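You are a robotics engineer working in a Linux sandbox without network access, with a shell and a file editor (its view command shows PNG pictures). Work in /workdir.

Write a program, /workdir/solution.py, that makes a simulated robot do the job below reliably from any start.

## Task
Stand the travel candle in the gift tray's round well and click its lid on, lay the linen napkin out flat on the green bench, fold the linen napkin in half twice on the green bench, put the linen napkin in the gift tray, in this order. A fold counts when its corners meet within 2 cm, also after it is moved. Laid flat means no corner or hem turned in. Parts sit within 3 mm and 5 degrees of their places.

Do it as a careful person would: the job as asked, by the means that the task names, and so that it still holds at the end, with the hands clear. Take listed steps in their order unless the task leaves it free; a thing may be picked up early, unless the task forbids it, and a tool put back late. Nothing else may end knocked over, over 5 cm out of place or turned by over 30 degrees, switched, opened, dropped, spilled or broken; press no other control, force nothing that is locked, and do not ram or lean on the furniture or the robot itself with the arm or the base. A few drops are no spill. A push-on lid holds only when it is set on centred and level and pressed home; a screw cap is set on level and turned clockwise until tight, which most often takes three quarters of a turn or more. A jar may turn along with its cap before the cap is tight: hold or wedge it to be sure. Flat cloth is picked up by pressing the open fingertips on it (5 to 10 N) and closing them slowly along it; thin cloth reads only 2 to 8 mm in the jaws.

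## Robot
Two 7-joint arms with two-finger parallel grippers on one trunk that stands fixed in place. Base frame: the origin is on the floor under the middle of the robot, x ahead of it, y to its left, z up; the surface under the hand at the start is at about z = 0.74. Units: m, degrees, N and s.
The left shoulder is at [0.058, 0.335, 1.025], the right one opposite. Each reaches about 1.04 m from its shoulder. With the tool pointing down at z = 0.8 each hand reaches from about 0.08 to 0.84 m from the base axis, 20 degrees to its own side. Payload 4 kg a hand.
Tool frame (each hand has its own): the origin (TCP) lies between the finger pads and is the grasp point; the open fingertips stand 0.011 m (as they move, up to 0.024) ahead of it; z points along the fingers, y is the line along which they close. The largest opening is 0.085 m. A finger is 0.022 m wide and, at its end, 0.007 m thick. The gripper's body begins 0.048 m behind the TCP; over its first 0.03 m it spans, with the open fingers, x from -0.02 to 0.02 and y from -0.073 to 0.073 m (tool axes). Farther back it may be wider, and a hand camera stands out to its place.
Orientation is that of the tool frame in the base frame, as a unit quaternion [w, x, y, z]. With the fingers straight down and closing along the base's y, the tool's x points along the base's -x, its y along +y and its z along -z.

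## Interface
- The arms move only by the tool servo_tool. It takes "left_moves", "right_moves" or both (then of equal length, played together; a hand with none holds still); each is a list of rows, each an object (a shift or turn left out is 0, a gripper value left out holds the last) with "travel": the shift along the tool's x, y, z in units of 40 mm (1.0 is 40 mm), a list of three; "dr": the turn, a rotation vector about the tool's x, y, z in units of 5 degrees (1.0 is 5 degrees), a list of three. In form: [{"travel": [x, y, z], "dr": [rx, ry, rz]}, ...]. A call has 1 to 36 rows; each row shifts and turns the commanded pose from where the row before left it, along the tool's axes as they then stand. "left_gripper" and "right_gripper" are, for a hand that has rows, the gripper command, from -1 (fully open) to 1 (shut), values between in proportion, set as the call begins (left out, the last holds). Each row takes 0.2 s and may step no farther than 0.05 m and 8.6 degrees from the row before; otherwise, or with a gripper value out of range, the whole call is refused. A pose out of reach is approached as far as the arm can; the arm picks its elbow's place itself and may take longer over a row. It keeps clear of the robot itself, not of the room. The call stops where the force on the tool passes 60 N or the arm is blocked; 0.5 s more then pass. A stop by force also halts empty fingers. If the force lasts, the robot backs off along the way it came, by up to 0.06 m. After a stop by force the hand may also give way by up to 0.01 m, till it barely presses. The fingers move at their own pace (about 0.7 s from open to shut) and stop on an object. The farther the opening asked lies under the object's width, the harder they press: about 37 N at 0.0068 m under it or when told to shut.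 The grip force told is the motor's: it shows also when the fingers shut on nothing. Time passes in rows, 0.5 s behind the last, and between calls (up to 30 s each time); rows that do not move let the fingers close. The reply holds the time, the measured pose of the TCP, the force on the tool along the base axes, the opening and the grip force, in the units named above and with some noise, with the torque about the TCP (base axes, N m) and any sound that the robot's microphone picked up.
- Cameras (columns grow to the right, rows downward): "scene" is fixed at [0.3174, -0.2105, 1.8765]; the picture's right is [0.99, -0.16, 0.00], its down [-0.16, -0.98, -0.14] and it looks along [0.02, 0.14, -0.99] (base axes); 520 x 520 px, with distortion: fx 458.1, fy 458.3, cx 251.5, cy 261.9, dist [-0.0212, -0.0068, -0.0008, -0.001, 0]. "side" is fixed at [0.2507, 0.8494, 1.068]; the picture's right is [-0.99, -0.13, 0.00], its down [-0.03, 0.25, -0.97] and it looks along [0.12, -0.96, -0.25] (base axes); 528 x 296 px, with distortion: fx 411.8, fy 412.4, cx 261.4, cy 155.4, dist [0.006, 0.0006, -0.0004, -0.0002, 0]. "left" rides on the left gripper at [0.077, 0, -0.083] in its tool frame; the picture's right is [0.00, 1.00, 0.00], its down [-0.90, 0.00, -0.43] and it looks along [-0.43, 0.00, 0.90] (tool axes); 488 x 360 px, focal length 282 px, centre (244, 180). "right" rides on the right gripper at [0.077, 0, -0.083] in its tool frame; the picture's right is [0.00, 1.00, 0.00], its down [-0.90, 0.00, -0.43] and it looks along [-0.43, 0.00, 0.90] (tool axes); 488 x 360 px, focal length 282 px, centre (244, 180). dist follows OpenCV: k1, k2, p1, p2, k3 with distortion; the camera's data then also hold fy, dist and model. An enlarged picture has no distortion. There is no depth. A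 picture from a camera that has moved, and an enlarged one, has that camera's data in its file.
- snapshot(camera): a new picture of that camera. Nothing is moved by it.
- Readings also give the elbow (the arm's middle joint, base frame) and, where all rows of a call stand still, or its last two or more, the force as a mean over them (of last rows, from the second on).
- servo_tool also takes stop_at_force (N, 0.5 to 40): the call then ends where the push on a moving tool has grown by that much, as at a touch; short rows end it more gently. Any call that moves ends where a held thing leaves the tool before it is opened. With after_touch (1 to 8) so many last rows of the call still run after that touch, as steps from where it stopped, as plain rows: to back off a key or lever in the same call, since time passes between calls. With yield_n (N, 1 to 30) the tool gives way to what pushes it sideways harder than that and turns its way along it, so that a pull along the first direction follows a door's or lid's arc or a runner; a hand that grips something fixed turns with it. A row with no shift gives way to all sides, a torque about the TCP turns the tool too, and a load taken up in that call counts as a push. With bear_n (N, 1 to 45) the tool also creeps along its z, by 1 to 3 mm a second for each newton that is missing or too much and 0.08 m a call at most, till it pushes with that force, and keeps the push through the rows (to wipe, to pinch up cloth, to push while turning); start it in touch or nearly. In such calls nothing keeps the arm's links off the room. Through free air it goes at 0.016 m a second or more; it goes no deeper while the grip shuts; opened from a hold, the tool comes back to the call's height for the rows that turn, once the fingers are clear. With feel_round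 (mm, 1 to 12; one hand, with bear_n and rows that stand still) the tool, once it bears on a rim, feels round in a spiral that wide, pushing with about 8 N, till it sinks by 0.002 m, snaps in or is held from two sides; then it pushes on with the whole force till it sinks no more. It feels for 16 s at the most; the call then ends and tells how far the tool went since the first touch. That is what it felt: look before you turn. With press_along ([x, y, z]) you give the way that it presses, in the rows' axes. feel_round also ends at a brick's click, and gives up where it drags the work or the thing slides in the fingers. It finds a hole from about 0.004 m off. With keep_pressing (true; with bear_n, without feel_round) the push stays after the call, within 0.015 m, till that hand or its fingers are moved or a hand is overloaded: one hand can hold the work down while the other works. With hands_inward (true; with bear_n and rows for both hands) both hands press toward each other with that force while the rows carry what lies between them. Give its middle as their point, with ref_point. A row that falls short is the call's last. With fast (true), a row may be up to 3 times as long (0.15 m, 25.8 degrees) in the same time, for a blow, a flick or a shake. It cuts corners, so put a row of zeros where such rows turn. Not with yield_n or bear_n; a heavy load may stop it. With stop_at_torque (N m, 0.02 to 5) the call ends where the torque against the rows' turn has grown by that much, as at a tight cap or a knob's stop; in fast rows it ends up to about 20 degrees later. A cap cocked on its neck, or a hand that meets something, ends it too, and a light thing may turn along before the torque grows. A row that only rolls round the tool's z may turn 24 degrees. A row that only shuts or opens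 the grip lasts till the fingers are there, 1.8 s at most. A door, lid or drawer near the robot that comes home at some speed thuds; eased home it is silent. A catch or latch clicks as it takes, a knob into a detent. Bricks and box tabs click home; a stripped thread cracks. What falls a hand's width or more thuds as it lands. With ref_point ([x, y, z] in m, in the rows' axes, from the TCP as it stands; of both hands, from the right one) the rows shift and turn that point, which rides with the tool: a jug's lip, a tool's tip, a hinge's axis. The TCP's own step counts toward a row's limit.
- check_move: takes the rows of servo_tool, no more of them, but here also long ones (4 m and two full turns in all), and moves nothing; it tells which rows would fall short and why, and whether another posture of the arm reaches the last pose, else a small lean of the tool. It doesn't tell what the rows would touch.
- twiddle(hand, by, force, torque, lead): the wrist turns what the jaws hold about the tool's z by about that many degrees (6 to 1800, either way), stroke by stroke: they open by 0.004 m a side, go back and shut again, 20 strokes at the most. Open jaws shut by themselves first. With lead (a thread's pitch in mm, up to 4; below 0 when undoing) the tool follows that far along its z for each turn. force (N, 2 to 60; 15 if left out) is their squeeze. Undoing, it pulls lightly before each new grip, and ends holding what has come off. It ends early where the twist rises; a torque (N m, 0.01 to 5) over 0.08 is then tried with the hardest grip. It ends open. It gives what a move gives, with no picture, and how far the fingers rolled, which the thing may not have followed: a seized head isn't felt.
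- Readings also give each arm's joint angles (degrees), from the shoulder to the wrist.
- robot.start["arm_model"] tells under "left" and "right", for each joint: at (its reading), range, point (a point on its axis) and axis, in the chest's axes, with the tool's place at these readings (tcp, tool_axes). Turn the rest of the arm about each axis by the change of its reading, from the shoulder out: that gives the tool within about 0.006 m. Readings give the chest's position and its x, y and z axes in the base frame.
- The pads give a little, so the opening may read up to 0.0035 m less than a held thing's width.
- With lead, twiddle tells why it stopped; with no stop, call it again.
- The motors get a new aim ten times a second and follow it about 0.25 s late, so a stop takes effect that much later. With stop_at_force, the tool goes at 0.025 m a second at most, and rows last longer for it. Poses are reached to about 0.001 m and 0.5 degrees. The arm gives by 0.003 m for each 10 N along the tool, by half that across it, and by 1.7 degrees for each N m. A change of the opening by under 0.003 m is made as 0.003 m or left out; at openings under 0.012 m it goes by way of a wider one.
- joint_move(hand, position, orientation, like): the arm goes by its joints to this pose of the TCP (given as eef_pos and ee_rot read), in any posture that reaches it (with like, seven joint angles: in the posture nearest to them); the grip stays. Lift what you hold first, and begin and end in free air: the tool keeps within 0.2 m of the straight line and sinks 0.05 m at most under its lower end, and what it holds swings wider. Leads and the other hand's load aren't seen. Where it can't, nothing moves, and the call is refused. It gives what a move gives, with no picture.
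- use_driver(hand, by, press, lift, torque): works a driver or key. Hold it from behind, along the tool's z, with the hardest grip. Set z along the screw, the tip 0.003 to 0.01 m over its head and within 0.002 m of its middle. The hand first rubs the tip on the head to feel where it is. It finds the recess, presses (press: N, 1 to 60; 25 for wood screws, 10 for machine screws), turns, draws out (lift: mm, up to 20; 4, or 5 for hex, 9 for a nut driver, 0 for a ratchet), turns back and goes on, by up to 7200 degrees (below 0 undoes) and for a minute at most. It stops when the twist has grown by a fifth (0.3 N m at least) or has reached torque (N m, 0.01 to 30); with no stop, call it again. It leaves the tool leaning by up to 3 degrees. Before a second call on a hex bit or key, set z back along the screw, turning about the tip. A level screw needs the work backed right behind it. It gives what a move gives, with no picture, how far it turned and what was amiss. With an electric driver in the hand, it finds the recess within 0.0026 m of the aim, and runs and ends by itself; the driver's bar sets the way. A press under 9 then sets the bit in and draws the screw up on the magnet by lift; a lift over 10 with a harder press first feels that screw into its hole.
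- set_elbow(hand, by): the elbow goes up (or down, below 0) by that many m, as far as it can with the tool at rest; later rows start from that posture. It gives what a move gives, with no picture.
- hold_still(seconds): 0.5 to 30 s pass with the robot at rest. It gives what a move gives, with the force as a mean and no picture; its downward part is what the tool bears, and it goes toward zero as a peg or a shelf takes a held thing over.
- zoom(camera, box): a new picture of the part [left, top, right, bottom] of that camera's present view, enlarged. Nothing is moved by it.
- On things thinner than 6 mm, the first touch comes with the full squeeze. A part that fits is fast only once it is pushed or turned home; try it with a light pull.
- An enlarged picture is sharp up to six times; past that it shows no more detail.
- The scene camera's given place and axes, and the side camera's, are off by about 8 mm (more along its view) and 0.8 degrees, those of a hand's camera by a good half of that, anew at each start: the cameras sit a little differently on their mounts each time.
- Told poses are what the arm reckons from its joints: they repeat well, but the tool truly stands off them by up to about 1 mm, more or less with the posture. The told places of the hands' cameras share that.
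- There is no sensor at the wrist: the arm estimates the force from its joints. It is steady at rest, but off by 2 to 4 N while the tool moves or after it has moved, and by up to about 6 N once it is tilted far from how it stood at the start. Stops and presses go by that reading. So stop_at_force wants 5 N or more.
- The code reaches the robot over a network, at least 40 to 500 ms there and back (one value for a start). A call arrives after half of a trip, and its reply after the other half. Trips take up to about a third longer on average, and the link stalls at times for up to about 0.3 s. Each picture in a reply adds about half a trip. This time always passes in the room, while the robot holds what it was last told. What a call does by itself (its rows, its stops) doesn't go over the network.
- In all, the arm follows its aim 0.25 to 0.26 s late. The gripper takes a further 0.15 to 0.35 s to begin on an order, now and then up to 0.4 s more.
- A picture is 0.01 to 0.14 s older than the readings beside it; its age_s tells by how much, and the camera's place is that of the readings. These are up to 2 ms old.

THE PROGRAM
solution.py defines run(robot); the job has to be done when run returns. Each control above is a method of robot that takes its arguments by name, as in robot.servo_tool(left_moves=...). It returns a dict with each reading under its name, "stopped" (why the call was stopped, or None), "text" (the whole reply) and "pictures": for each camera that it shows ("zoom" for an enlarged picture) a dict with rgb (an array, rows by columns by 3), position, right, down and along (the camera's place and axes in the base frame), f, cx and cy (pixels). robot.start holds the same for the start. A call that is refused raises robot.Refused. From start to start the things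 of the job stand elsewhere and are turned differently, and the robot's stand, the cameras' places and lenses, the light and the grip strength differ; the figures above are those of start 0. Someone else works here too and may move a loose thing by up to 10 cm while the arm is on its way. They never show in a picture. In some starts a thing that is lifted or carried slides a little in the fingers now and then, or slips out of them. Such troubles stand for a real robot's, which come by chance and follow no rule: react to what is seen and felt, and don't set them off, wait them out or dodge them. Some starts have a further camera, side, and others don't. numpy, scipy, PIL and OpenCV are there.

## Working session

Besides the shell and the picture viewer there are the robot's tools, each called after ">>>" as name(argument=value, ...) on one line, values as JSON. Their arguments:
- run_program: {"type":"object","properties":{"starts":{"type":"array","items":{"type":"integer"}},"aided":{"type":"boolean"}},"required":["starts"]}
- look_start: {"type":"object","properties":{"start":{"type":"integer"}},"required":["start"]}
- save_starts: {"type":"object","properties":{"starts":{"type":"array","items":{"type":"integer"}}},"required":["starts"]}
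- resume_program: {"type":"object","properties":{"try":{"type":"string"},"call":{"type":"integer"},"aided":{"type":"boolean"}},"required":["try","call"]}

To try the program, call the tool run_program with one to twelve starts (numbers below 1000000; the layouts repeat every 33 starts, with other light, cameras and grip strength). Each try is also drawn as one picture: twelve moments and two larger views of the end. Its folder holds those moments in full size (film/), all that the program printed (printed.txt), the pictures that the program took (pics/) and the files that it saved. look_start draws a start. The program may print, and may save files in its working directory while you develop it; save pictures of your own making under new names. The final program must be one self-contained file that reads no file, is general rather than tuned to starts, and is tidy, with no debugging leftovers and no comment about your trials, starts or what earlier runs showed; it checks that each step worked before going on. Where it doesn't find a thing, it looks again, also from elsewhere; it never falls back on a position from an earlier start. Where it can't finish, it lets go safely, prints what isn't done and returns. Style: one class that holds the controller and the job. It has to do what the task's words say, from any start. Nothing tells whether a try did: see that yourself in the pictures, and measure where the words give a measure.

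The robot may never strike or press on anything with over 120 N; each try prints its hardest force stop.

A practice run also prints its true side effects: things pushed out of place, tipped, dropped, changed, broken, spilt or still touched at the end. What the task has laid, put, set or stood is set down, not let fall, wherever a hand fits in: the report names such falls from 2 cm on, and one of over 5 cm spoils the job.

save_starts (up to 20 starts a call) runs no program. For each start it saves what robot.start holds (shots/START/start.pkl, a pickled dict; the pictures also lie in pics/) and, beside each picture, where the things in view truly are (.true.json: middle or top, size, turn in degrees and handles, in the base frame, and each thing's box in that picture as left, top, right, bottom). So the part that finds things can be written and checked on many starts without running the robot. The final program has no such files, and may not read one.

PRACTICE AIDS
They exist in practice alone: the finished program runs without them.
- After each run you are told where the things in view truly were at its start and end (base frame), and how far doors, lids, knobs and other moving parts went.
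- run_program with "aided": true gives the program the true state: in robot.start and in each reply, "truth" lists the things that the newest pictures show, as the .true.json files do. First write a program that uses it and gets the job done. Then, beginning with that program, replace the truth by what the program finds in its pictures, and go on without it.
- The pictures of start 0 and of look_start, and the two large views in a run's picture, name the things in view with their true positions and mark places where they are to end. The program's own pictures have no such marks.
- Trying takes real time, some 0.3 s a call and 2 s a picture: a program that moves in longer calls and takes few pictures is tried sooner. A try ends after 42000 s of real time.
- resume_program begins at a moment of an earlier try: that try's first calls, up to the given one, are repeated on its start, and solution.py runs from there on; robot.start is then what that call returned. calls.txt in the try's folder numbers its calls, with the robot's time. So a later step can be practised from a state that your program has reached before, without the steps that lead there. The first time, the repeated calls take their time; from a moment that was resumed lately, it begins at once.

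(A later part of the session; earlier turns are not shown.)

>>> run_program(starts=[0,2,4,6,10,12,14,16,22,24,28,30], aided=true)

```text
start 0: the program ran to its end; ended at 472 s after 216 calls; force stops 0; side effects: none; picture: runs/009_start0/film.png
truly, at the start (base frame, m): travel candle middle [0.363, 0.326, 0.76], turned 180.0 degrees; travel candle lid middle [0.359, 0.156, 0.746], turned 144.0 degrees; linen napkin middle [0.574, 0.155, 0.767], its own corners [[0.489, 0.206, 0.744], [0.516, 0.095, 0.741], [0.524, 0.097, 0.741], [0.669, 0.235, 0.741]], 20% lying open; green bench top [0.594, -0.1, 0.74], turned -90.0 degrees; gift tray top [0.482, -0.435, 0.745], turned -90.0 degrees
truly, at the end (base frame, m): travel candle middle [0.339, -0.436, 0.768], turned -179.0 degrees; travel candle lid middle [0.339, -0.436, 0.784], turned 45.0 degrees; linen napkin middle [0.575, 0.156, 0.758], its own corners [[0.493, 0.201, 0.741], [0.517, 0.093, 0.741], [0.528, 0.083, 0.742], [0.658, 0.236, 0.741]], 21% lying open; green bench top [0.594, -0.1, 0.74], turned -90.0 degrees; gift tray top [0.482, -0.435, 0.745], turned -90.0 degrees; gift tray middle [0.449, -0.435, 0.752], turned -90.0 degrees

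start 2: the program ran to its end; ended at 512 s after 238 calls; force stops 0; side effects: none; picture: runs/009_start2/film.png
truly, at the start (base frame, m): travel candle middle [0.353, 0.21, 0.76], turned 171.0 degrees; travel candle lid middle [0.355, 0.299, 0.746], turned 153.0 degrees; linen napkin middle [0.499, 0.081, 0.761], its own corners [[0.392, 0.116, 0.741], [0.439, 0.006, 0.741], [0.476, -0.009, 0.757], [0.62, 0.16, 0.741]], 26% lying open; green bench top [0.544, -0.15, 0.74], turned -90.0 degrees; gift tray top [0.432, -0.485, 0.745], turned -90.0 degrees; gift tray middle [0.399, -0.485, 0.752], turned -90.0 degrees
truly, at the end (base frame, m): travel candle middle [0.286, -0.488, 0.768], turned 84.0 degrees; travel candle lid middle [0.286, -0.488, 0.784], turned 153.0 degrees; linen napkin middle [0.453, -0.137, 0.75], its own corners [[0.287, -0.111, 0.741], [0.391, -0.061, 0.741], [0.661, -0.089, 0.754], [0.367, -0.165, 0.774]], 37% lying open; green bench top [0.544, -0.15, 0.74], turned -90.0 degrees; gift tray top [0.43, -0.486, 0.745], turned -89.0 degrees

start 4: the program ran to its end; ended at 492 s after 210 calls; force stops 0; side effects: none; picture: runs/009_start4/film.png
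truly, at the start (base frame, m): travel candle middle [0.446, 0.29, 0.76], turned 139.0 degrees; travel candle lid middle [0.265, 0.137, 0.746], turned 127.0 degrees; linen napkin middle [0.51, 0.181, 0.761], its own corners [[0.397, 0.195, 0.741], [0.469, 0.098, 0.741], [0.484, 0.106, 0.747], [0.611, 0.279, 0.741]], 27% lying open; green bench top [0.544, -0.1, 0.74], turned -90.0 degrees; gift tray top [0.432, -0.435, 0.745], turned -90.0 degrees
truly, at the end (base frame, m): travel candle middle [0.288, -0.436, 0.768], turned 123.0 degrees; travel candle lid middle [0.288, -0.436, 0.784], turned 77.0 degrees; linen napkin middle [0.612, 0.011, 0.746], its own corners [[0.508, -0.118, 0.741], [0.59, -0.083, 0.761], [0.511, 0.145, 0.741], [0.624, 0.179, 0.741]], 43% lying open; green bench top [0.544, -0.1, 0.74], turned -90.0 degrees; gift tray top [0.432, -0.435, 0.745], turned -90.0 degrees

start 6: the program ran to its end; ended at 506 s after 211 calls; force stops 0; side effects: none; picture: runs/009_start6/film.png
truly, at the start (base frame, m): travel candle middle [0.356, 0.125, 0.76], turned 0.0 degrees; travel candle lid middle [0.462, 0.41, 0.746], turned -117.0 degrees; linen napkin middle [0.587, 0.197, 0.764], its own corners [[0.507, 0.243, 0.741], [0.527, 0.138, 0.741], [0.529, 0.118, 0.756], [0.693, 0.272, 0.741]], 19% lying open; green bench top [0.644, -0.05, 0.74], turned -90.0 degrees; gift tray top [0.532, -0.385, 0.745], turned -90.0 degrees; gift tray middle [0.499, -0.385, 0.752], turned -90.0 degrees
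truly, at the end (base frame, m): travel candle middle [0.336, -0.348, 0.768], turned -47.0 degrees; travel candle lid middle [0.336, -0.348, 0.784], turned -111.0 degrees; linen napkin middle [0.53, -0.177, 0.75], its own corners [[0.516, -0.08, 0.742], [0.557, -0.217, 0.75], [0.491, -0.226, 0.741], [0.352, -0.2, 0.741]], 30% lying open; green bench top [0.644, -0.05, 0.74], turned -90.0 degrees; gift tray top [0.479, -0.339, 0.745], turned -86.0 degrees; gift tray middle [0.446, -0.341, 0.752], turned -86.0 degrees

start 10: the program ran to its end; ended at 520 s after 209 calls; force stops 0; side effects: none; picture: runs/009_start10/film.png
truly, at the start (base frame, m): travel candle middle [0.526, 0.217, 0.76], turned 51.0 degrees; travel candle lid middle [0.473, -0.074, 0.746], turned 43.0 degrees; linen napkin middle [0.704, 0.079, 0.765], its own corners [[0.615, 0.118, 0.763], [0.635, 0.014, 0.741], [0.651, 0.006, 0.741], [0.826, 0.136, 0.741]], 21% lying open; green bench top [0.694, -0.2, 0.74], turned -90.0 degrees; gift tray top [0.582, -0.535, 0.745], turned -90.0 degrees; gift tray middle [0.549, -0.535, 0.752], turned -90.0 degrees
truly, at the end (base frame, m): travel candle middle [0.439, -0.536, 0.768], turned 54.0 degrees; travel candle lid middle [0.439, -0.536, 0.784], turned -7.0 degrees; linen napkin middle [0.624, 0.002, 0.744], its own corners [[0.465, 0.137, 0.741], [0.541, -0.17, 0.757], [0.627, -0.138, 0.745], [0.674, 0.169, 0.765]], 64% lying open; green bench top [0.694, -0.2, 0.74], turned -90.0 degrees; gift tray top [0.582, -0.535, 0.745], turned -90.0 degrees

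start 12: the program ran to its end; ended at 157 s after 95 calls; force stops 0; side effects: none; picture: runs/009_start12/film.png
truly, at the start (base frame, m): travel candle middle [0.268, 0.21, 0.76], turned 13.0 degrees; travel candle lid middle [0.429, 0.365, 0.746], turned 50.0 degrees; linen napkin middle [0.504, 0.223, 0.762], its own corners [[0.413, 0.261, 0.746], [0.471, 0.149, 0.741], [0.48, 0.164, 0.761], [0.593, 0.337, 0.741]], 21% lying open; green bench top [0.544, -0.05, 0.74], turned -90.0 degrees; gift tray top [0.432, -0.385, 0.745], turned -90.0 degrees; gift tray middle [0.399, -0.385, 0.752], turned -90.0 degrees; short pink pillar candle middle [0.802, 0.517, 0.775], turned -75.0 degrees
truly, at the end (base frame, m): travel candle middle [0.26, 0.297, 0.76], turned 15.0 degrees; travel candle lid middle [0.429, 0.365, 0.746], turned 50.0 degrees; linen napkin middle [0.504, 0.223, 0.762], its own corners [[0.413, 0.261, 0.746], [0.471, 0.149, 0.741], [0.48, 0.164, 0.761], [0.593, 0.337, 0.741]], 21% lying open; green bench top [0.544, -0.05, 0.74], turned -90.0 degrees; gift tray top [0.432, -0.385, 0.745], turned -90.0 degrees; gift tray middle [0.399, -0.385, 0.752], turned -90.0 degrees
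ile "solution.py", line 1008, in run
    _run(r)
    ~~~~^^^
  File "solution.py", line 836, in run
    job.stand_candle()
    ~~~~~~~~~~~~~~~~^^
  File "solution.py", line 720, in stand_candle
    self.bring('candle')
    ~~~~~~~~~~^^^^^^^^^^
  File "solution.py", line 717, in bring
    raise RuntimeError(f'the {kind} does not get to its place')
RuntimeError: the candle does not get to its place

start 14: the program ran to its end; ended at 487 s after 198 calls; force stops 0; side effects: none; picture: runs/009_start14/film.png
truly, at the start (base frame, m): travel candle middle [0.587, 0.342, 0.76], turned 126.0 degrees; travel candle lid middle [0.499, 0.113, 0.746], turned 3.0 degrees; linen napkin middle [0.715, 0.258, 0.761], its own corners [[0.608, 0.264, 0.741], [0.689, 0.188, 0.741], [0.697, 0.175, 0.765], [0.797, 0.393, 0.741]], 26% lying open; green bench top [0.744, -0.05, 0.74], turned -90.0 degrees; gift tray top [0.632, -0.385, 0.745], turned -90.0 degrees; gift tray middle [0.599, -0.385, 0.752], turned -90.0 degrees
truly, at the end (base frame, m): travel candle middle [0.489, -0.384, 0.768], turned 81.0 degrees; travel candle lid middle [0.489, -0.384, 0.784], turned -47.0 degrees; linen napkin middle [0.649, -0.216, 0.753], its own corners [[0.6, -0.15, 0.746], [0.719, -0.173, 0.755], [0.568, -0.264, 0.741], [0.476, -0.264, 0.746]], 32% lying open; green bench top [0.744, -0.05, 0.74], turned -90.0 degrees; gift tray top [0.632, -0.384, 0.745], turned -90.0 degrees; gift tray middle [0.599, -0.384, 0.752], turned -90.0 degrees

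start 16: the program ran to its end; ended at 475 s after 215 calls; force stops 0; side effects: none; picture: runs/009_start16/film.png
truly, at the start (base frame, m): travel candle middle [0.622, 0.247, 0.76], turned 171.0 degrees; travel candle lid middle [0.495, -0.01, 0.746], turned 18.0 degrees; linen napkin middle [0.701, 0.162, 0.763], its own corners [[0.622, 0.193, 0.748], [0.639, 0.092, 0.741], [0.672, 0.086, 0.741], [0.794, 0.272, 0.741]], 22% lying open; green bench top [0.744, -0.15, 0.74], turned -90.0 degrees; gift tray top [0.632, -0.485, 0.745], turned -90.0 degrees; gift tray middle [0.599, -0.485, 0.752], turned -90.0 degrees
truly, at the end (base frame, m): travel candle middle [0.489, -0.485, 0.768], turned 120.0 degrees; travel candle lid middle [0.489, -0.485, 0.784], turned -33.0 degrees; linen napkin middle [0.603, -0.01, 0.743], its own corners [[0.765, 0.146, 0.751], [0.505, 0.152, 0.743], [0.454, -0.168, 0.741], [0.746, -0.161, 0.741]], 91% lying open; green bench top [0.744, -0.15, 0.74], turned -90.0 degrees; gift tray top [0.632, -0.485, 0.745], turned -90.0 degrees; gift tray middle [0.599, -0.485, 0.752], turned -90.0 degrees

start 22: the program ran to its end; ended at 480 s after 218 calls; force stops 0; side effects: none; picture: runs/009_start22/film.png
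truly, at the start (base frame, m): travel candle middle [0.457, 0.263, 0.76], turned -142.0 degrees; travel candle lid middle [0.452, 0.182, 0.746], turned -170.0 degrees; linen napkin middle [0.622, 0.34, 0.762], its own corners [[0.515, 0.38, 0.748], [0.596, 0.271, 0.741], [0.602, 0.273, 0.756], [0.704, 0.453, 0.748]], 22% lying open; green bench top [0.694, 0.0, 0.74], turned -90.0 degrees; gift tray top [0.582, -0.335, 0.745], turned -90.0 degrees; gift tray middle [0.549, -0.335, 0.752], turned -90.0 degrees
truly, at the end (base frame, m): travel candle middle [0.438, -0.334, 0.768], turned -156.0 degrees; travel candle lid middle [0.438, -0.334, 0.784], turned 140.0 degrees; linen napkin middle [0.575, -0.12, 0.751], its own corners [[0.586, -0.125, 0.741], [0.396, -0.152, 0.741], [0.668, -0.048, 0.754], [0.591, -0.134, 0.741]], 38% lying open; green bench top [0.694, 0.0, 0.74], turned -90.0 degrees; gift tray top [0.582, -0.335, 0.745], turned -90.0 degrees; gift tray middle [0.549, -0.335, 0.752], turned -90.0 degrees

start 24: the program ran to its end; ended at 509 s after 211 calls; force stops 1, the hardest at 74 N; side effects: none; picture: runs/009_start24/film.png
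truly, at the start (base frame, m): travel candle middle [0.432, 0.262, 0.76], turned -105.0 degrees; travel candle lid middle [0.532, 0.031, 0.746], turned -14.0 degrees; linen napkin middle [0.639, 0.254, 0.764], its own corners [[0.529, 0.258, 0.741], [0.622, 0.187, 0.741], [0.62, 0.196, 0.783], [0.672, 0.385, 0.741]], 23% lying open; green bench top [0.694, 0.0, 0.74], turned -90.0 degrees; gift tray top [0.582, -0.335, 0.745], turned -90.0 degrees; gift tray middle [0.549, -0.335, 0.752], turned -90.0 degrees
truly, at the end (base frame, m): travel candle middle [0.412, -0.315, 0.768], turned -103.0 degrees; travel candle lid middle [0.412, -0.315, 0.784], turned -63.0 degrees; linen napkin middle [0.684, -0.07, 0.749], its own corners [[0.81, -0.2, 0.741], [0.648, -0.188, 0.757], [0.584, 0.033, 0.741], [0.736, 0.112, 0.741]], 46% lying open; green bench top [0.694, 0.0, 0.74], turned -90.0 degrees; gift tray top [0.555, -0.311, 0.745], turned -89.0 degrees; gift tray middle [0.522, -0.312, 0.752], turned -89.0 degrees

start 28: the program ran to its end; ended at 478 s after 228 calls; force stops 0; side effects: none; picture: runs/009_start28/film.png
truly, at the start (base frame, m): travel candle middle [0.645, 0.188, 0.76], turned -52.0 degrees; travel candle lid middle [0.541, 0.301, 0.746], turned 0.0 degrees; linen napkin middle [0.802, 0.305, 0.761], its own corners [[0.704, 0.338, 0.744], [0.718, 0.245, 0.741], [0.767, 0.237, 0.775], [0.918, 0.377, 0.741]], 23% lying open; green bench top [0.794, 0.0, 0.74], turned -90.0 degrees; gift tray top [0.682, -0.335, 0.745], turned -90.0 degrees; gift tray middle [0.649, -0.335, 0.752], turned -90.0 degrees
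truly, at the end (base frame, m): travel candle middle [0.561, -0.345, 0.768], turned -53.0 degrees; travel candle lid middle [0.561, -0.345, 0.784], turned -4.0 degrees; linen napkin middle [0.731, -0.195, 0.753], its own corners [[0.802, -0.245, 0.765], [0.729, -0.25, 0.774], [0.557, -0.162, 0.741], [0.607, -0.208, 0.743]], 25% lying open; green bench top [0.794, 0.0, 0.74], turned -90.0 degrees; gift tray top [0.704, -0.358, 0.745], turned -95.0 degrees; gift tray middle [0.671, -0.355, 0.752], turned -95.0 degrees

start 30: the program ran to its end; ended at 390 s after 170 calls; force stops 0; side effects: gift napkin is still touched; picture: runs/009_start30/film.png
truly, at the start (base frame, m): travel candle middle [0.425, 0.055, 0.76], turned -83.0 degrees; travel candle lid middle [0.407, 0.188, 0.746], turned 82.0 degrees; linen napkin middle [0.664, 0.359, 0.761], its own corners [[0.571, 0.398, 0.741], [0.597, 0.304, 0.754], [0.614, 0.316, 0.756], [0.802, 0.356, 0.74]], 22% lying open; green bench top [0.694, 0.0, 0.74], turned -90.0 degrees; gift tray top [0.582, -0.335, 0.745], turned -90.0 degrees; gift tray middle [0.549, -0.335, 0.752], turned -90.0 degrees
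truly, at the end (base frame, m): travel candle middle [0.439, -0.335, 0.768], turned -133.0 degrees; travel candle lid middle [0.439, -0.335, 0.784], turned 32.0 degrees; linen napkin middle [0.566, 0.004, 0.742], its own corners [[0.673, -0.163, 0.741], [0.407, -0.157, 0.741], [0.407, 0.173, 0.741], [0.675, 0.16, 0.741]], 89% lying open; green bench top [0.694, 0.0, 0.74], turned -90.0 degrees; gift tray top [0.582, -0.335, 0.745], turned -90.0 degrees; gift tray middle [0.549, -0.335, 0.752], turned -90.0 degrees
```

```bash
cd /workdir; ls; ls runs | tail -30; wc -l src/*; cat src/a_head.py src/c_cloth.py
```

```text
build.sh
cal005.pkl
cl.sh
cv.py
fake.py
heaps.py
lg.sh
lib.py
mont.py
mv.py
old
pics
pl.py
pn.py
rl.py
runs
shots
solution.py
src
st.py
start0
t1.py
t2.py
v
007_start49
007_start52
007_start55
007_start56
007_start59
007_start61
008_start0
008_start10
008_start12
008_start13
008_start16
008_start2
008_start22
008_start24
008_start28
008_start30
008_start4
008_start6
009_start0
009_start10
009_start12
009_start14
009_start16
009_start2
009_start22
009_start24
009_start28
009_start30
009_start4
009_start6
  112 src/a_head.py
  220 src/b_see.py
  100 src/c_cloth.py
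  306 src/d_job.py
   70 src/dev.py
   90 src/e_job.py
  127 src/x_cloth1.py
  143 src/x_cloth2.py
  113 src/x_cloth3.py
   11 src/x_run.py
 1292 total
"""Packs the gift tray: candle into its well, lid clicked on, napkin spread, folded twice and laid in.

Everything is found with the two hand cameras. A pose is the 6-vector (x, y, z, yaw, lean x, lean y):
at yaw 0 the fingers point down and close along the base's y, with the camera on the robot's side.
"""
import contextlib
import itertools
import math

import cv2
import numpy as np
from scipy.ndimage import gaussian_filter1d, minimum_filter1d
from scipy.optimize import least_squares
from scipy.spatial.transform import Rotation

HANDS = ('left', 'right')
SIDE = {'left': 1, 'right': -1}
SHOULDER = {'left': np.array([0.058, 0.335, 1.025]), 'right': np.array([0.058, -0.335, 1.025])}
WRIST_REACH, WRIST_TO_TCP = 0.71, 0.309
FINGERS_DOWN = np.diag([-1.0, 1.0, -1.0])
WIDEST = 0.085

BENCH = 0.74
FREE_AIR = 0.89
CELL = 0.002
NAPKIN = 0.32
TRAY_SIZE = np.array([0.294, 0.222])
TRAY_TOP, TRAY_FLOOR = 0.764, 0.745
WELL_OFFSET, COMPARTMENT_OFFSET = 0.111, -0.033
# Round things. radius, far_drop, contrast: the edge that the camera follows; bias: how much too far away
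# shading makes it look. width, height: the size. tips: how high over its foot the fingertips take it.
# seat: what it goes on or into. floor, rim, over: the height of its foot when it is seated, when it is
# caught on the seat's rim, and when it is carried over the seat.
ROUND = {
    'candle': {'radius': 0.023, 'far_drop': 0.005, 'contrast': 0.4, 'bias': 0.0008, 'width': 0.049, 'height': 0.040,
               'tips': 0.0225, 'seat': 'well', 'floor': 0.748, 'rim': TRAY_TOP, 'over': 0.78},
    'lid': {'radius': 0.0257, 'far_drop': 0.0, 'contrast': 0.4, 'bias': -0.0004, 'width': 0.054, 'height': 0.012,
            'tips': 0.0015, 'seat': 'candle', 'floor': 0.778, 'rim': 0.788, 'over': 0.805},
    'well': {'radius': 0.026, 'far_drop': 0.0, 'contrast': 0.25, 'bias': -0.001},
}


# ---------------------------------------------------------------------------------- geometry

def length(v):
    return float(np.linalg.norm(v))


def unit(v):
    return np.asarray(v, float) / max(length(v), 1e-9)


def heading(v):
    return math.degrees(math.atan2(v[1], v[0]))


def wrap(angle):
    return (angle + 180) % 360 - 180


def toward(angle):
    return np.array([math.cos(math.radians(angle)), math.sin(math.radians(angle))])


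def pose(xy, z, yaw, lean=(0.0, 0.0)):
    return np.array([xy[0], xy[1], z, yaw, lean[0], lean[1]], float)


def shifted(p, xy=(0.0, 0.0), z=0.0):
    return p + pose(xy, z, 0)


def axes(p):
    """The tool's axes at a pose, as columns."""
    lean = Rotation.from_rotvec([p[5], -p[4], 0.0], degrees=True)
    return (lean * Rotation.from_euler('z', p[3], degrees=True)).as_matrix() @ FINGERS_DOWN


def reaching(hand, xy, z, yaw):
    """The pose at this place, leaning outward no more than the arm needs to get there."""
    out = np.asarray(xy[:2]) - SHOULDER[hand][:2]
    for lean in range(0, 71):
        wrist = [length(out), z - SHOULDER[hand][2]] - WRIST_TO_TCP * toward(lean - 90)
        if length(wrist) < WRIST_REACH:
            break
    return pose(xy, z, yaw, lean * unit(out))


def lifted(hand, p):
    return p if p[2] >= FREE_AIR else reaching(hand, p, FREE_AIR, p[3])


def elbow_up(hand, p):
    """Joint angles near those of the posture with the elbow up and a little out."""
    azimuth = SIDE[hand] * heading(p[:2] - SHOULDER[hand][:2])
    return [-azimuth - 20, 35, -30, 85, 20, 65, wrap(azimuth - SIDE[hand] * p[3] + 180)]


def tip_ahead(width):
    """How far the fingertips stand ahead of the TCP at an opening."""
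    return float(np.interp(width, [0.0, 0.03, 0.05, 0.06, WIDEST], [0.0245, 0.0235, 0.0205, 0.0185, 0.011]))


def grid(low, high, cell, z):
    x, y = np.meshgrid(np.arange(low[0], high[0], cell), np.arange(low[1], high[1], cell), indexing='ij')
    return np.stack([x, y, np.full_like(x, z)], -1)


def grid_around(middle, span, cell, z):
    return grid(np.asarray(middle[:2]) - span, np.asarray(middle[:2]) + span + cell / 2, cell, z)


# ---------------------------------------------------------------------- finding the napkin

def cross(a, b):
    return a[..., 0] * b[..., 1] - a[..., 1] * b[..., 0]


def trace(mask, points):
    """A mask's outline, counterclockwise, with a point every millimetre."""
    cells = max(cv2.findContours(mask.astype(np.uint8), cv2.RETR_EXTERNAL, cv2.CHAIN_APPROX_NONE)[0], key=len)[:, 0]
    line = gaussian_filter1d(points[cells[:, 1], cells[:, 0], :2], 1.2, axis=0, mode='wrap')
    line = line if cross(line, np.roll(line, -1, 0)).sum() > 0 else line[::-1]
    line = np.vstack([line, line[0]])
    run = np.append(0, np.cumsum(np.linalg.norm(np.diff(line, axis=0), axis=1)))
    return np.column_stack([np.interp(np.arange(0, run[-1], 0.001), run, c) for c in line.T])


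def find_napkin(views, middle, span=0.4, cell=0.0015):
    """The napkin's outline on the bench and whether the views show all of it, or None."""
    points = grid_around(middle, span, cell, BENCH + 0.002)
    bare, covered = bench_map(views, points)
    linen = np.any([sample(v, v['clear'] & (v['warm'] > 0.2) & (np.abs(v['blue'] - 0.02) < 0.08), points) > 0.5
                    for v in views], 0)
    red = np.any([sample(v, v['clear'] & (v['warm'] > 0.55), points) > 0.5 for v in views], 0)
    parts = [b for b in blobs(shrink(covered, 4)) if (b & linen).sum() > max(0.4 * b.sum(), 0.004 / cell ** 2)
             and (b & red).sum() > 0.004 * b.sum()]
    if not parts:
        return None
    mask = grow(parts[0], 9) & covered
    return trace(mask, points), bare[grow(mask, 3) & ~mask].mean() > 0.97


def inner_angles(outline, reach):
    back, ahead = np.roll(outline, reach, 0) - outline, np.roll(outline, -reach, 0) - outline
    return np.degrees(np.arctan2(cross(ahead, back), (ahead * back).sum(1))) % 360


def vertex(outline, k, reach=30):
    """The outline at its point k: the place, the way inward, and how much it looks like a corner of the napkin."""
    sides = [np.take(outline, k + way * np.arange(6, reach + 6), 0, mode='wrap') for way in (1, -1)]
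    middles, ways = [s.mean(0) for s in sides], [unit(s[-10:].mean(0) - s[:10].mean(0)) for s in sides]
    tip = middles[0] + ways[0] * cross(middles[1] - middles[0], ways[1]) / max(cross(*ways), 0.2)
    bent = max(np.abs(cross(s - m, w)).max() for s, m, w in zip(sides, middles, ways))
    blunt = np.linalg.norm(outline - tip, axis=1).min()
    angle = heading([ways[0] @ ways[1], cross(*ways)]) % 360
    return {'index': k, 'at': tip if blunt < 0.006 else outline[k], 'inward': toward(heading(ways[0]) + angle / 2),
            'angle': angle,
            'square': 1 / (1 + ((angle - 90) / (15 if angle > 90 else 30)) ** 2 + ((blunt + 2 * bent) / 0.007) ** 2)}


def vertices(outline):
    angles = inner_angles(outline, 30)
    return [vertex(outline, k) for k in np.flatnonzero((angles < 150) & (angles == minimum_filter1d(angles, 30, mode='wrap')))]


def ranked_pairs(outline):
    """Pairs of points that likely lie on one hem, at best at its corners: (score, first, next), the best first."""
    jutting, notches = vertices(outline), np.clip(inner_angles(outline, 20) - 190, 0, None)
    plain = [dict(vertex(outline, k), square=0.0) for k in range(0, len(outline), 20)]
    pairs = []
    for a, b in itertools.chain(itertools.permutations(jutting, 2), itertools.product(jutting, plain),
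                                itertools.product(plain, jutting)):
        between = (a['index'] + np.arange((b['index'] - a['index']) % len(outline))) % len(outline)
        span, way = length(b['at'] - a['at']), unit(b['at'] - a['at'])
        if span < 0.14 or len(between) > 1300 * NAPKIN:
            continue
        straight = 1 / (1 + (np.abs(cross(outline[between] - a['at'], way)).max() / 0.02) ** 2)
        fitting = 1 / (1 + ((span - NAPKIN) / 0.02) ** 2)
        run, limit = len(between) / 1000, min(0.21 + 0.2 * straight, NAPKIN + 0.015)
        score = (1.4 * max(a['square'], b['square']) + 0.7 * min(a['square'], b['square']) + straight * (0.3 + fitting)
                 + 3 * min(run, limit) - 6 * max(run - limit, 0) - notches[between].sum() / 2500)
        pairs.append((score, a, b))
    return sorted(pairs, key=lambda pair: -pair[0])


def inside(outline, points):
    """How far each point lies inside the outline."""
    polygon = (outline[::3] * 1000).astype(np.float32)
    return np.array([cv2.pointPolygonTest(polygon, tuple(p * 1000), True) for p in points]) / 1000


def pinch_spot(outline, point, closing, opening):
    """The place nearest to a point at which both fingertips stand on the cloth."""
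    spots = grid_around(point, 0.05, CELL, 0)[..., :2].reshape(-1, 2)
    margin = np.minimum(*(inside(outline, spots + s * (opening / 2 + 0.0035) * closing) for s in (1, -1)))
    return spots[np.argmin(np.linalg.norm(spots - point, axis=1) + 5 * np.clip(0.007 - margin, 0, None))]


def frame(outline):
    """The corners of the smallest rectangle round the outline, counterclockwise from the near left one."""
    box = cv2.boxPoints(cv2.minAreaRect((outline * 1000).astype(np.float32))).astype(float) / 1000
    return np.array(sorted(box, key=lambda c: (heading(c - box.mean(0)) - 90) % 360))


def hollow(outline):
    """How far the outline stays behind the rectangle round it, at the worst place."""
    box = frame(outline)
    rim = np.linspace(box, np.roll(box, -1, 0), 40).reshape(-1, 1, 2)
    return np.linalg.norm(rim - outline, axis=2).min(1).max()
```

```bash
cd /workdir; cat src/d_job.py
```

```text
# ---------------------------------------------------------------------- controller and job

class GiftPacker:
    """Moves the two arms and does the job step by step; a step that can't be done raises RuntimeError."""

    def __init__(self, robot):
        self.robot, self.now = robot, robot.start
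        self.mat = dict.fromkeys(HANDS)
        self.mount = dict.fromkeys(HANDS, np.zeros(6))
        self.front = self.well = self.compartment = self.tray_axis = None
        self.clicked = False

    # ------------------------------------------------------------------------------ moving

    def at(self, hand):
        """The hand's measured pose."""
        position, (w, x, y, z) = self.now[hand + '_eef_pos'], self.now[hand + '_ee_rot']
        tool = Rotation.from_quat([x, y, z, w]).as_matrix()
        lean = unit(tool[:2, 2]) * math.degrees(math.atan2(length(tool[:2, 2]), -tool[2, 2]))
        yaw = -heading((axes(pose(position, 0, 0, lean)).T @ tool)[:2, 0])
        wound = heading(position - SHOULDER[hand]) + SIDE[hand] * (180 - self.now[hand + '_joint angles'][6])
        return pose(position, position[2], wound + wrap(yaw - wound), lean)

    def width(self, hand):
        return self.now[hand + '_width']

    def is_at(self, hand, p):
        miss = self.at(hand) - p
        return length(miss[:3]) < 0.004 and abs(wrap(miss[3])) + length(miss[4:]) < 4

    def move(self, paths, step=0.048, turn=8.3, width=None, rows=1, **options):
        """Takes the hands together through their waypoints, and tells what stopped them, if anything."""
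        ways = [np.vstack([self.at(hand), path]) for hand, path in paths.items()]
        ways = np.array([np.pad(w, ((0, max(map(len, ways)) - len(w)), (0, 0)), 'edge') for w in ways])
        legs = np.diff(ways, axis=1)
        need = np.maximum(np.linalg.norm(legs[..., :3], axis=2) / step,
                          (np.abs(legs[..., 3]) + np.linalg.norm(legs[..., 4:], axis=2)) / turn).max(0)
        knots = np.append(0, np.cumsum(need + 1e-6))
        count, moves = max(rows, math.ceil(knots[-1] - 1e-3)), {}
        for hand, way in zip(paths, ways):
            way = np.column_stack([np.interp(np.linspace(0, knots[-1], count + 1), knots, c) for c in way.T])
            moves[hand] = [{'travel': (axes(a).T @ (b - a)[:3] / 0.04).tolist(),
                            'dr': (Rotation.from_matrix(axes(a).T @ axes(b)).as_rotvec(degrees=True) / 5).tolist()}
                           for a, b in zip(way, way[1:])]
            if width is not None:
                options[hand + '_gripper'] = float(np.clip(1 - 2 * width / WIDEST, -1, 1))
        for k in range(0, count, 36):
            self.now = self.robot.servo_tool(**{h + '_moves': m[k:k + 36] for h, m in moves.items()}, **options)
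            self.clicked |= 'snap' in self.now['text'] or 'click' in self.now['text']
            if self.now['stopped']:
                return self.now['stopped']
        return None

    def hold(self, hands, rows=1, **options):
        return self.move({hand: self.at(hand) for hand in hands}, rows=rows, **options)

    def try_go(self, targets, width=None):
        """Takes empty hands to their poses, a long way through free air; tells whether they got there."""
        far = [h for h, p in targets.items() if length((p - self.at(h))[:2]) > 0.07 or abs((p - self.at(h))[3]) > 30]
        low = [h for h in far if self.at(h)[2] < FREE_AIR - 0.01]
        if low:
            self.move({hand: lifted(hand, self.at(hand)) for hand in low})
        for hand in far:
            p = lifted(hand, targets[hand])
            x, y, z, w = Rotation.from_matrix(axes(p)).as_quat()
            with contextlib.suppress(self.robot.Refused):
                self.now = self.robot.joint_move(hand=hand, position=p[:3].tolist(), orientation=[w, x, y, z],
                                                 like=elbow_up(hand, p))
        if not all(self.is_at(h, p) and (width is None or abs(self.width(h) - width) < 0.003) for h, p in targets.items()):
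            self.move({h: [lifted(h, p) if h in far else p, p] for h, p in targets.items()}, width=width)
        return all(self.is_at(hand, p) for hand, p in targets.items())

    def go(self, targets, width=None):
        if not (self.try_go(targets, width) or self.try_go(targets, width)):
            raise RuntimeError(f'the {" or ".join(targets)} hand does not get where it should')

    def rest_pose(self, hand):
        return pose((0.36, SIDE[hand] * 0.3), 1.05, SIDE[hand] * 15)

    # ----------------------------------------------------------------------------- looking

    def look(self, hand):
        picture = self.robot.snapshot(camera=hand)['pictures'][hand]
        view = remount(make_view(picture, hand, self.mat[hand]), self.mount[hand])
        self.mat[hand] = view['mat']
        return view

    def calibrate(self):
        """Finds the bench's front edge and how the cameras sit on the hands, from views of the mat."""
        self.go({hand: pose((0.36, SIDE[hand] * 0.22), 1.1, SIDE[hand] * 10) for hand in reversed(HANDS)}, WIDEST)
        views = [self.look(hand) for hand in HANDS]
        points = grid((0.1, -0.3), (1.0, 0.3), CELL, BENCH)
        bare = bench_map(views, points)[0].mean(1) > 0.3
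        if not bare.any():
            raise RuntimeError('the green bench is not in view')
        self.front = points[bare.argmax(), 0, 0]
        x = min(self.front + 0.2, 0.58)
        for yaw, z in ((190, 0.92), (100, 0.92), (10, 0.9), (10, 1.0)):
            self.go({hand: pose((x, SIDE[hand] * 0.23), z, SIDE[hand] * yaw) for hand in HANDS}, WIDEST)
            views += [self.look(hand) for hand in HANDS]
        self.mount = mount_errors(views)

    def survey(self, finder):
        """Looks over the bench from one place after another till finder, given a view, finds something."""
        for ahead, aside, z in ((0.05, 0.25, 1.1), (0.0, 0.4, 1.05), (0.15, 0.15, 1.05), (0.2, 0.35, 1.0)):
            self.go({h: reaching(h, (max(self.front + ahead, 0.3), SIDE[h] * min(aside, 0.3 + 0.1 * SIDE[h])), z, SIDE[h] * 15)
                     for h in HANDS}, WIDEST)
            for hand in HANDS:
                found = finder(self.look(hand))
                if found is not None:
                    return found
        return None

    def inspect(self, hand, kind, guess, yaw):
        """Looks closely at a round thing from just above, and gives the middle of its top or None."""
        target = reaching(hand, guess[:2] + 0.05 * toward(yaw), max(guess[2] + 0.07, 0.845), yaw)
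        self.go({hand: target}, 0.076)
        return spot_round(self.look(hand), kind, guess, 0.014)

    def locate_tray(self):
        """Finds the tray's well and compartment."""
        middle = self.survey(lambda view: find_tray(view)[0] if view['hand'] == 'right' else None)
        for z in (1.1, 1.12, 1.15, 1.08):
            if middle is None:
                break
            self.go({'right': reaching('right', middle + [0, 0.015], z, -90)})
            view = self.look('right')
            middle, axis = find_tray(view)
            if axis is None:
                continue
            if self.tray_axis is None:
                self.tray_axis = max(axis, -axis, key=lambda way: fit_round(
                    view, 'well', np.append(middle + WELL_OFFSET * way, TRAY_TOP), 0.012)[1])
            self.tray_axis = axis * np.sign(self.tray_axis @ axis)
            self.well = middle + WELL_OFFSET * self.tray_axis
            self.compartment = middle + COMPARTMENT_OFFSET * self.tray_axis
            return
        raise RuntimeError('the gift tray is not found')

    # ---------------------------------------------------------------------- candle and lid

    def room_map(self, view):
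        """Points of the bench and how far each lies from the nearest thing on it that the view shows."""
        points = grid((self.front, -0.7), (self.front + 0.6, 0.75), 2 * CELL, BENCH + 0.01)
        return points[..., :2], depth(~shrink(bench_map([view], points)[1], 1)) * 2 * CELL

    def roomy_yaw(self, hand, top, view):
        """The yaw at which the open fingers have most room beside a part."""
        points, room = self.room_map(view)

        def cost(turn):
            fingers = [top[:2] + reach * toward(SIDE[hand] * turn + 90) for reach in (-0.06, 0.06)]
            return turn / 8000 - min(0.02, *(room.flat[np.linalg.norm(points - f, axis=2).argmin()] for f in fingers))

        return SIDE[hand] * min(range(20, 171, 15), key=cost)

    def relay_spot(self, view):
        """A bare place near the bench's front that both hands reach."""
        points, room = self.room_map(view)
        far = np.max([np.linalg.norm(points - SHOULDER[hand][:2], axis=2) for hand in HANDS], 0)
        inside = np.minimum(points[..., 0] - self.front, points[..., 1] - self.well[1] - TRAY_SIZE[1] / 2)
        score = np.minimum(np.minimum(room, inside), 0.09) - 0.1 * far - (far > 0.65)
        return points.reshape(-1, 2)[score.argmax()]

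    def route(self, start, end, view):
        """Points of a short way over the bench from start to end that keeps off what lies between."""
        points, room = self.room_map(view)
        room[np.linalg.norm(points - start, axis=2) < 0.05] = 1
        room[points[..., 1] < self.well[1] + TRAY_SIZE[1]] = 1

        def cost(way):
            cells = np.clip((way - points[0, 0]) / (2 * CELL), 0, np.array(room.shape) - 1).astype(int)
            crowded = np.clip(0.05 - room[tuple(cells.T)], 0, None)
            return np.linalg.norm(np.diff(way, axis=0), axis=1) @ (1 + 200 * crowded[1:])

        low, high = np.minimum(start, end), np.maximum(start, end) + 0.02
        vias = [(start + end) / 2, *grid((self.front + 0.03, low[1]), high, 0.02, 0)[..., :2].reshape(-1, 2)]
        return min((np.vstack([np.linspace(start, via, 25), np.linspace(via, end, 25)]) for via in vias), key=cost)

    def holds(self, hand, kind):
        return abs(self.width(hand) - ROUND[kind]['width']) < 0.004 and self.now[hand + '_grasp_force'] > 5

    def let_go(self, hand):
        for _ in range(2):
            if self.width(hand) < 0.07:
                self.hold([hand], width=0.076)
        self.move({hand: lifted(hand, self.at(hand))})

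    def pick(self, hand, kind, guess, yaw):
        """Grips the candle or lid by its sides, and gives the middle of its top in the tool's axes, or None."""
        shape = ROUND[kind]
        top = self.inspect(hand, kind, guess, yaw)
        if top is None:
            return None
        grip = reaching(hand, top, top[2] - shape['height'] + shape['tips'] + tip_ahead(shape['width']), yaw)
        self.move({hand: shifted(grip, z=top[2] + 0.035 - grip[2])})
        self.move({hand: grip}, 0.005, stop_at_force=12)
        between = spot_round(self.look(hand), kind, top, 0.008)
        if self.is_at(hand, grip) and between is not None and length(between - top) < 0.005:
            self.hold([hand], width=shape['width'] - 0.008)
            if self.holds(hand, kind):
                return axes(grip).T @ (top - self.at(hand)[:3]) * [1, 0, 1]
        self.let_go(hand)
        return None

    def carry(self, hand, kind, held, way, yaw):
        """Carries the held part low along the way, and higher near the well; tells whether it got there."""
        here, lift = self.at(hand), held[2] + ROUND[kind]['height']
        feet = np.interp(np.linalg.norm(way - self.well, axis=1), [0.08, 0.14], [ROUND[kind]['over'], TRAY_TOP + 0.008])
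        path = [pose(xy, foot + lift, turn, here[4:])
                for xy, foot, turn in zip(way, feet, np.interp(range(len(way)), [10, 40], [here[3], yaw]))]
        self.move({hand: path}, 0.035)
        return self.holds(hand, kind) and self.is_at(hand, path[-1])

    def set_down(self, hand, kind, held, xy, floor, rim):
        """Lowers the held part onto the floor at xy; where it lands on a rim instead, feels round for the way in."""
        p, tool = self.at(hand), axes(self.at(hand))
        seen = fit_round(self.look(hand), kind, p[:3] + tool @ held, 0.012, [tool[:, 2], np.zeros(3)])[0]
        slid = (seen - p[:3]) @ tool[:, 2] - held[2]
        foot = tool @ (held + [0, 0, slid if 0.0045 < abs(slid) < 0.011 else 0]) - [0, 0, ROUND[kind]['height']]
        down = pose(xy - foot[:2], floor - foot[2], p[3], p[4:])
        misses = grid_around((0, 0), 0.006, 0.0003, 0)[..., :2]
        belief = np.exp(-(misses ** 2).sum(-1) / (2 * 0.0015 ** 2))
        for _ in range(12):
            aim = shifted(down, misses.reshape(-1, 2)[blur(belief, 3).argmax()])
            over = shifted(aim, z=rim - floor + 0.006)
            self.move({hand: [pose(self.at(hand), max(over[2], self.at(hand)[2]), p[3], p[4:]),
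                              pose(over, max(over[2], self.at(hand)[2]), p[3], p[4:]), over]}, 0.02, rows=2)
            self.move({hand: shifted(aim, z=-0.008)}, 0.002, stop_at_force=6)
            note('slid', slid, 'aim', aim - down, 'at', self.at(hand) - down)
            if not self.holds(hand, kind):
                return False
            if rim == floor or self.at(hand)[2] - down[2] < (rim - floor) / 2:
                return True
            belief[np.linalg.norm(misses - (self.at(hand) - down)[:2], axis=-1) < 0.0012] *= 0.1
        return False

    def transfer(self, hand, kind, top, view, to_well):
        """Takes the candle or lid from where it is to the well, or to a place where the right hand gets it."""
        shape, yaw = ROUND[kind], SIDE[hand] * 70
        held = self.pick(hand, kind, top, self.roomy_yaw(hand, top, view))
        if held is None:
            return False
        if to_well and self.carry(hand, kind, held, self.route(top[:2], self.well + 0.06 * toward(yaw), view), yaw):
            self.move({hand: shifted(self.at(hand), z=max(0.0, 0.835 - self.at(hand)[2]))})
            seat = spot_round(self.look(hand), shape['seat'], np.append(self.well, shape['rim']), 0.012)
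            if seat is not None:
                self.well = seat[:2]
                if self.set_down(hand, kind, held, self.well, shape['floor'], shape['rim']):
                    self.let_go(hand)
                    return True
        if self.holds(hand, kind):
            spot = self.relay_spot(view)
            self.carry(hand, kind, held, self.route(self.at(hand)[:2], spot, view), yaw)
            if self.holds(hand, kind):
                self.set_down(hand, kind, held, self.at(hand)[:2], BENCH, BENCH)
        self.let_go(hand)
        return False

    def bring(self, kind):
        """Finds the candle or lid and sets it in its place at the well, by way of the left hand if need be."""
        def finder(view):
            top = find_round(view, kind)
            return None if top is None else (top, view)

        for _ in range(8):
            found = self.survey(finder)
            if found is None:
                break
            top, view = found
            if length((top - SHOULDER['right'])[:2]) > 0.66:
                self.transfer('left', kind, top, view, False)
                continue
            self.go({'left': pose((0.3, 0.5), 1.05, 40)})
            if not self.transfer('right', kind, top, view, True):
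                self.locate_tray()
                continue
            top = self.inspect('right', kind, np.append(self.well, ROUND[kind]['floor'] + ROUND[kind]['height']), -70)
            note(kind, 'at', top, 'well', self.well)
            if top is not None and length(top[:2] - self.well) < 0.005:
                self.well = top[:2] if kind == 'candle' else self.well
                return
            if top is not None:
                self.transfer('right', kind, top, view, False)
        raise RuntimeError(f'the {kind} does not get to its place')

    def stand_candle(self):
        self.bring('candle')

    def close_candle(self):
        self.clicked = False
        self.bring('lid')
        seated = pose(self.well, ROUND['lid']['floor'] + ROUND['lid']['height'] + tip_ahead(0), -70)
        self.go({'right': shifted(seated, z=0.025)}, 0)
        self.hold(['right'], width=0)
        for deeper in (0.0, 0.0015, 0.003):
            self.move({'right': shifted(seated, z=-0.005)}, 0.003, stop_at_force=8)
            self.hold(['right'], 8, bear_n=45)
            if deeper and not self.clicked:
                self.move({'right': shifted(self.at('right'), z=-deeper)}, rows=3)
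            home = self.clicked or deeper == 0.003 and self.at('right')[2] < seated[2]
            self.move({'right': shifted(seated, z=0.03)})
            if home:
                return
        raise RuntimeError('the lid does not click on')
```

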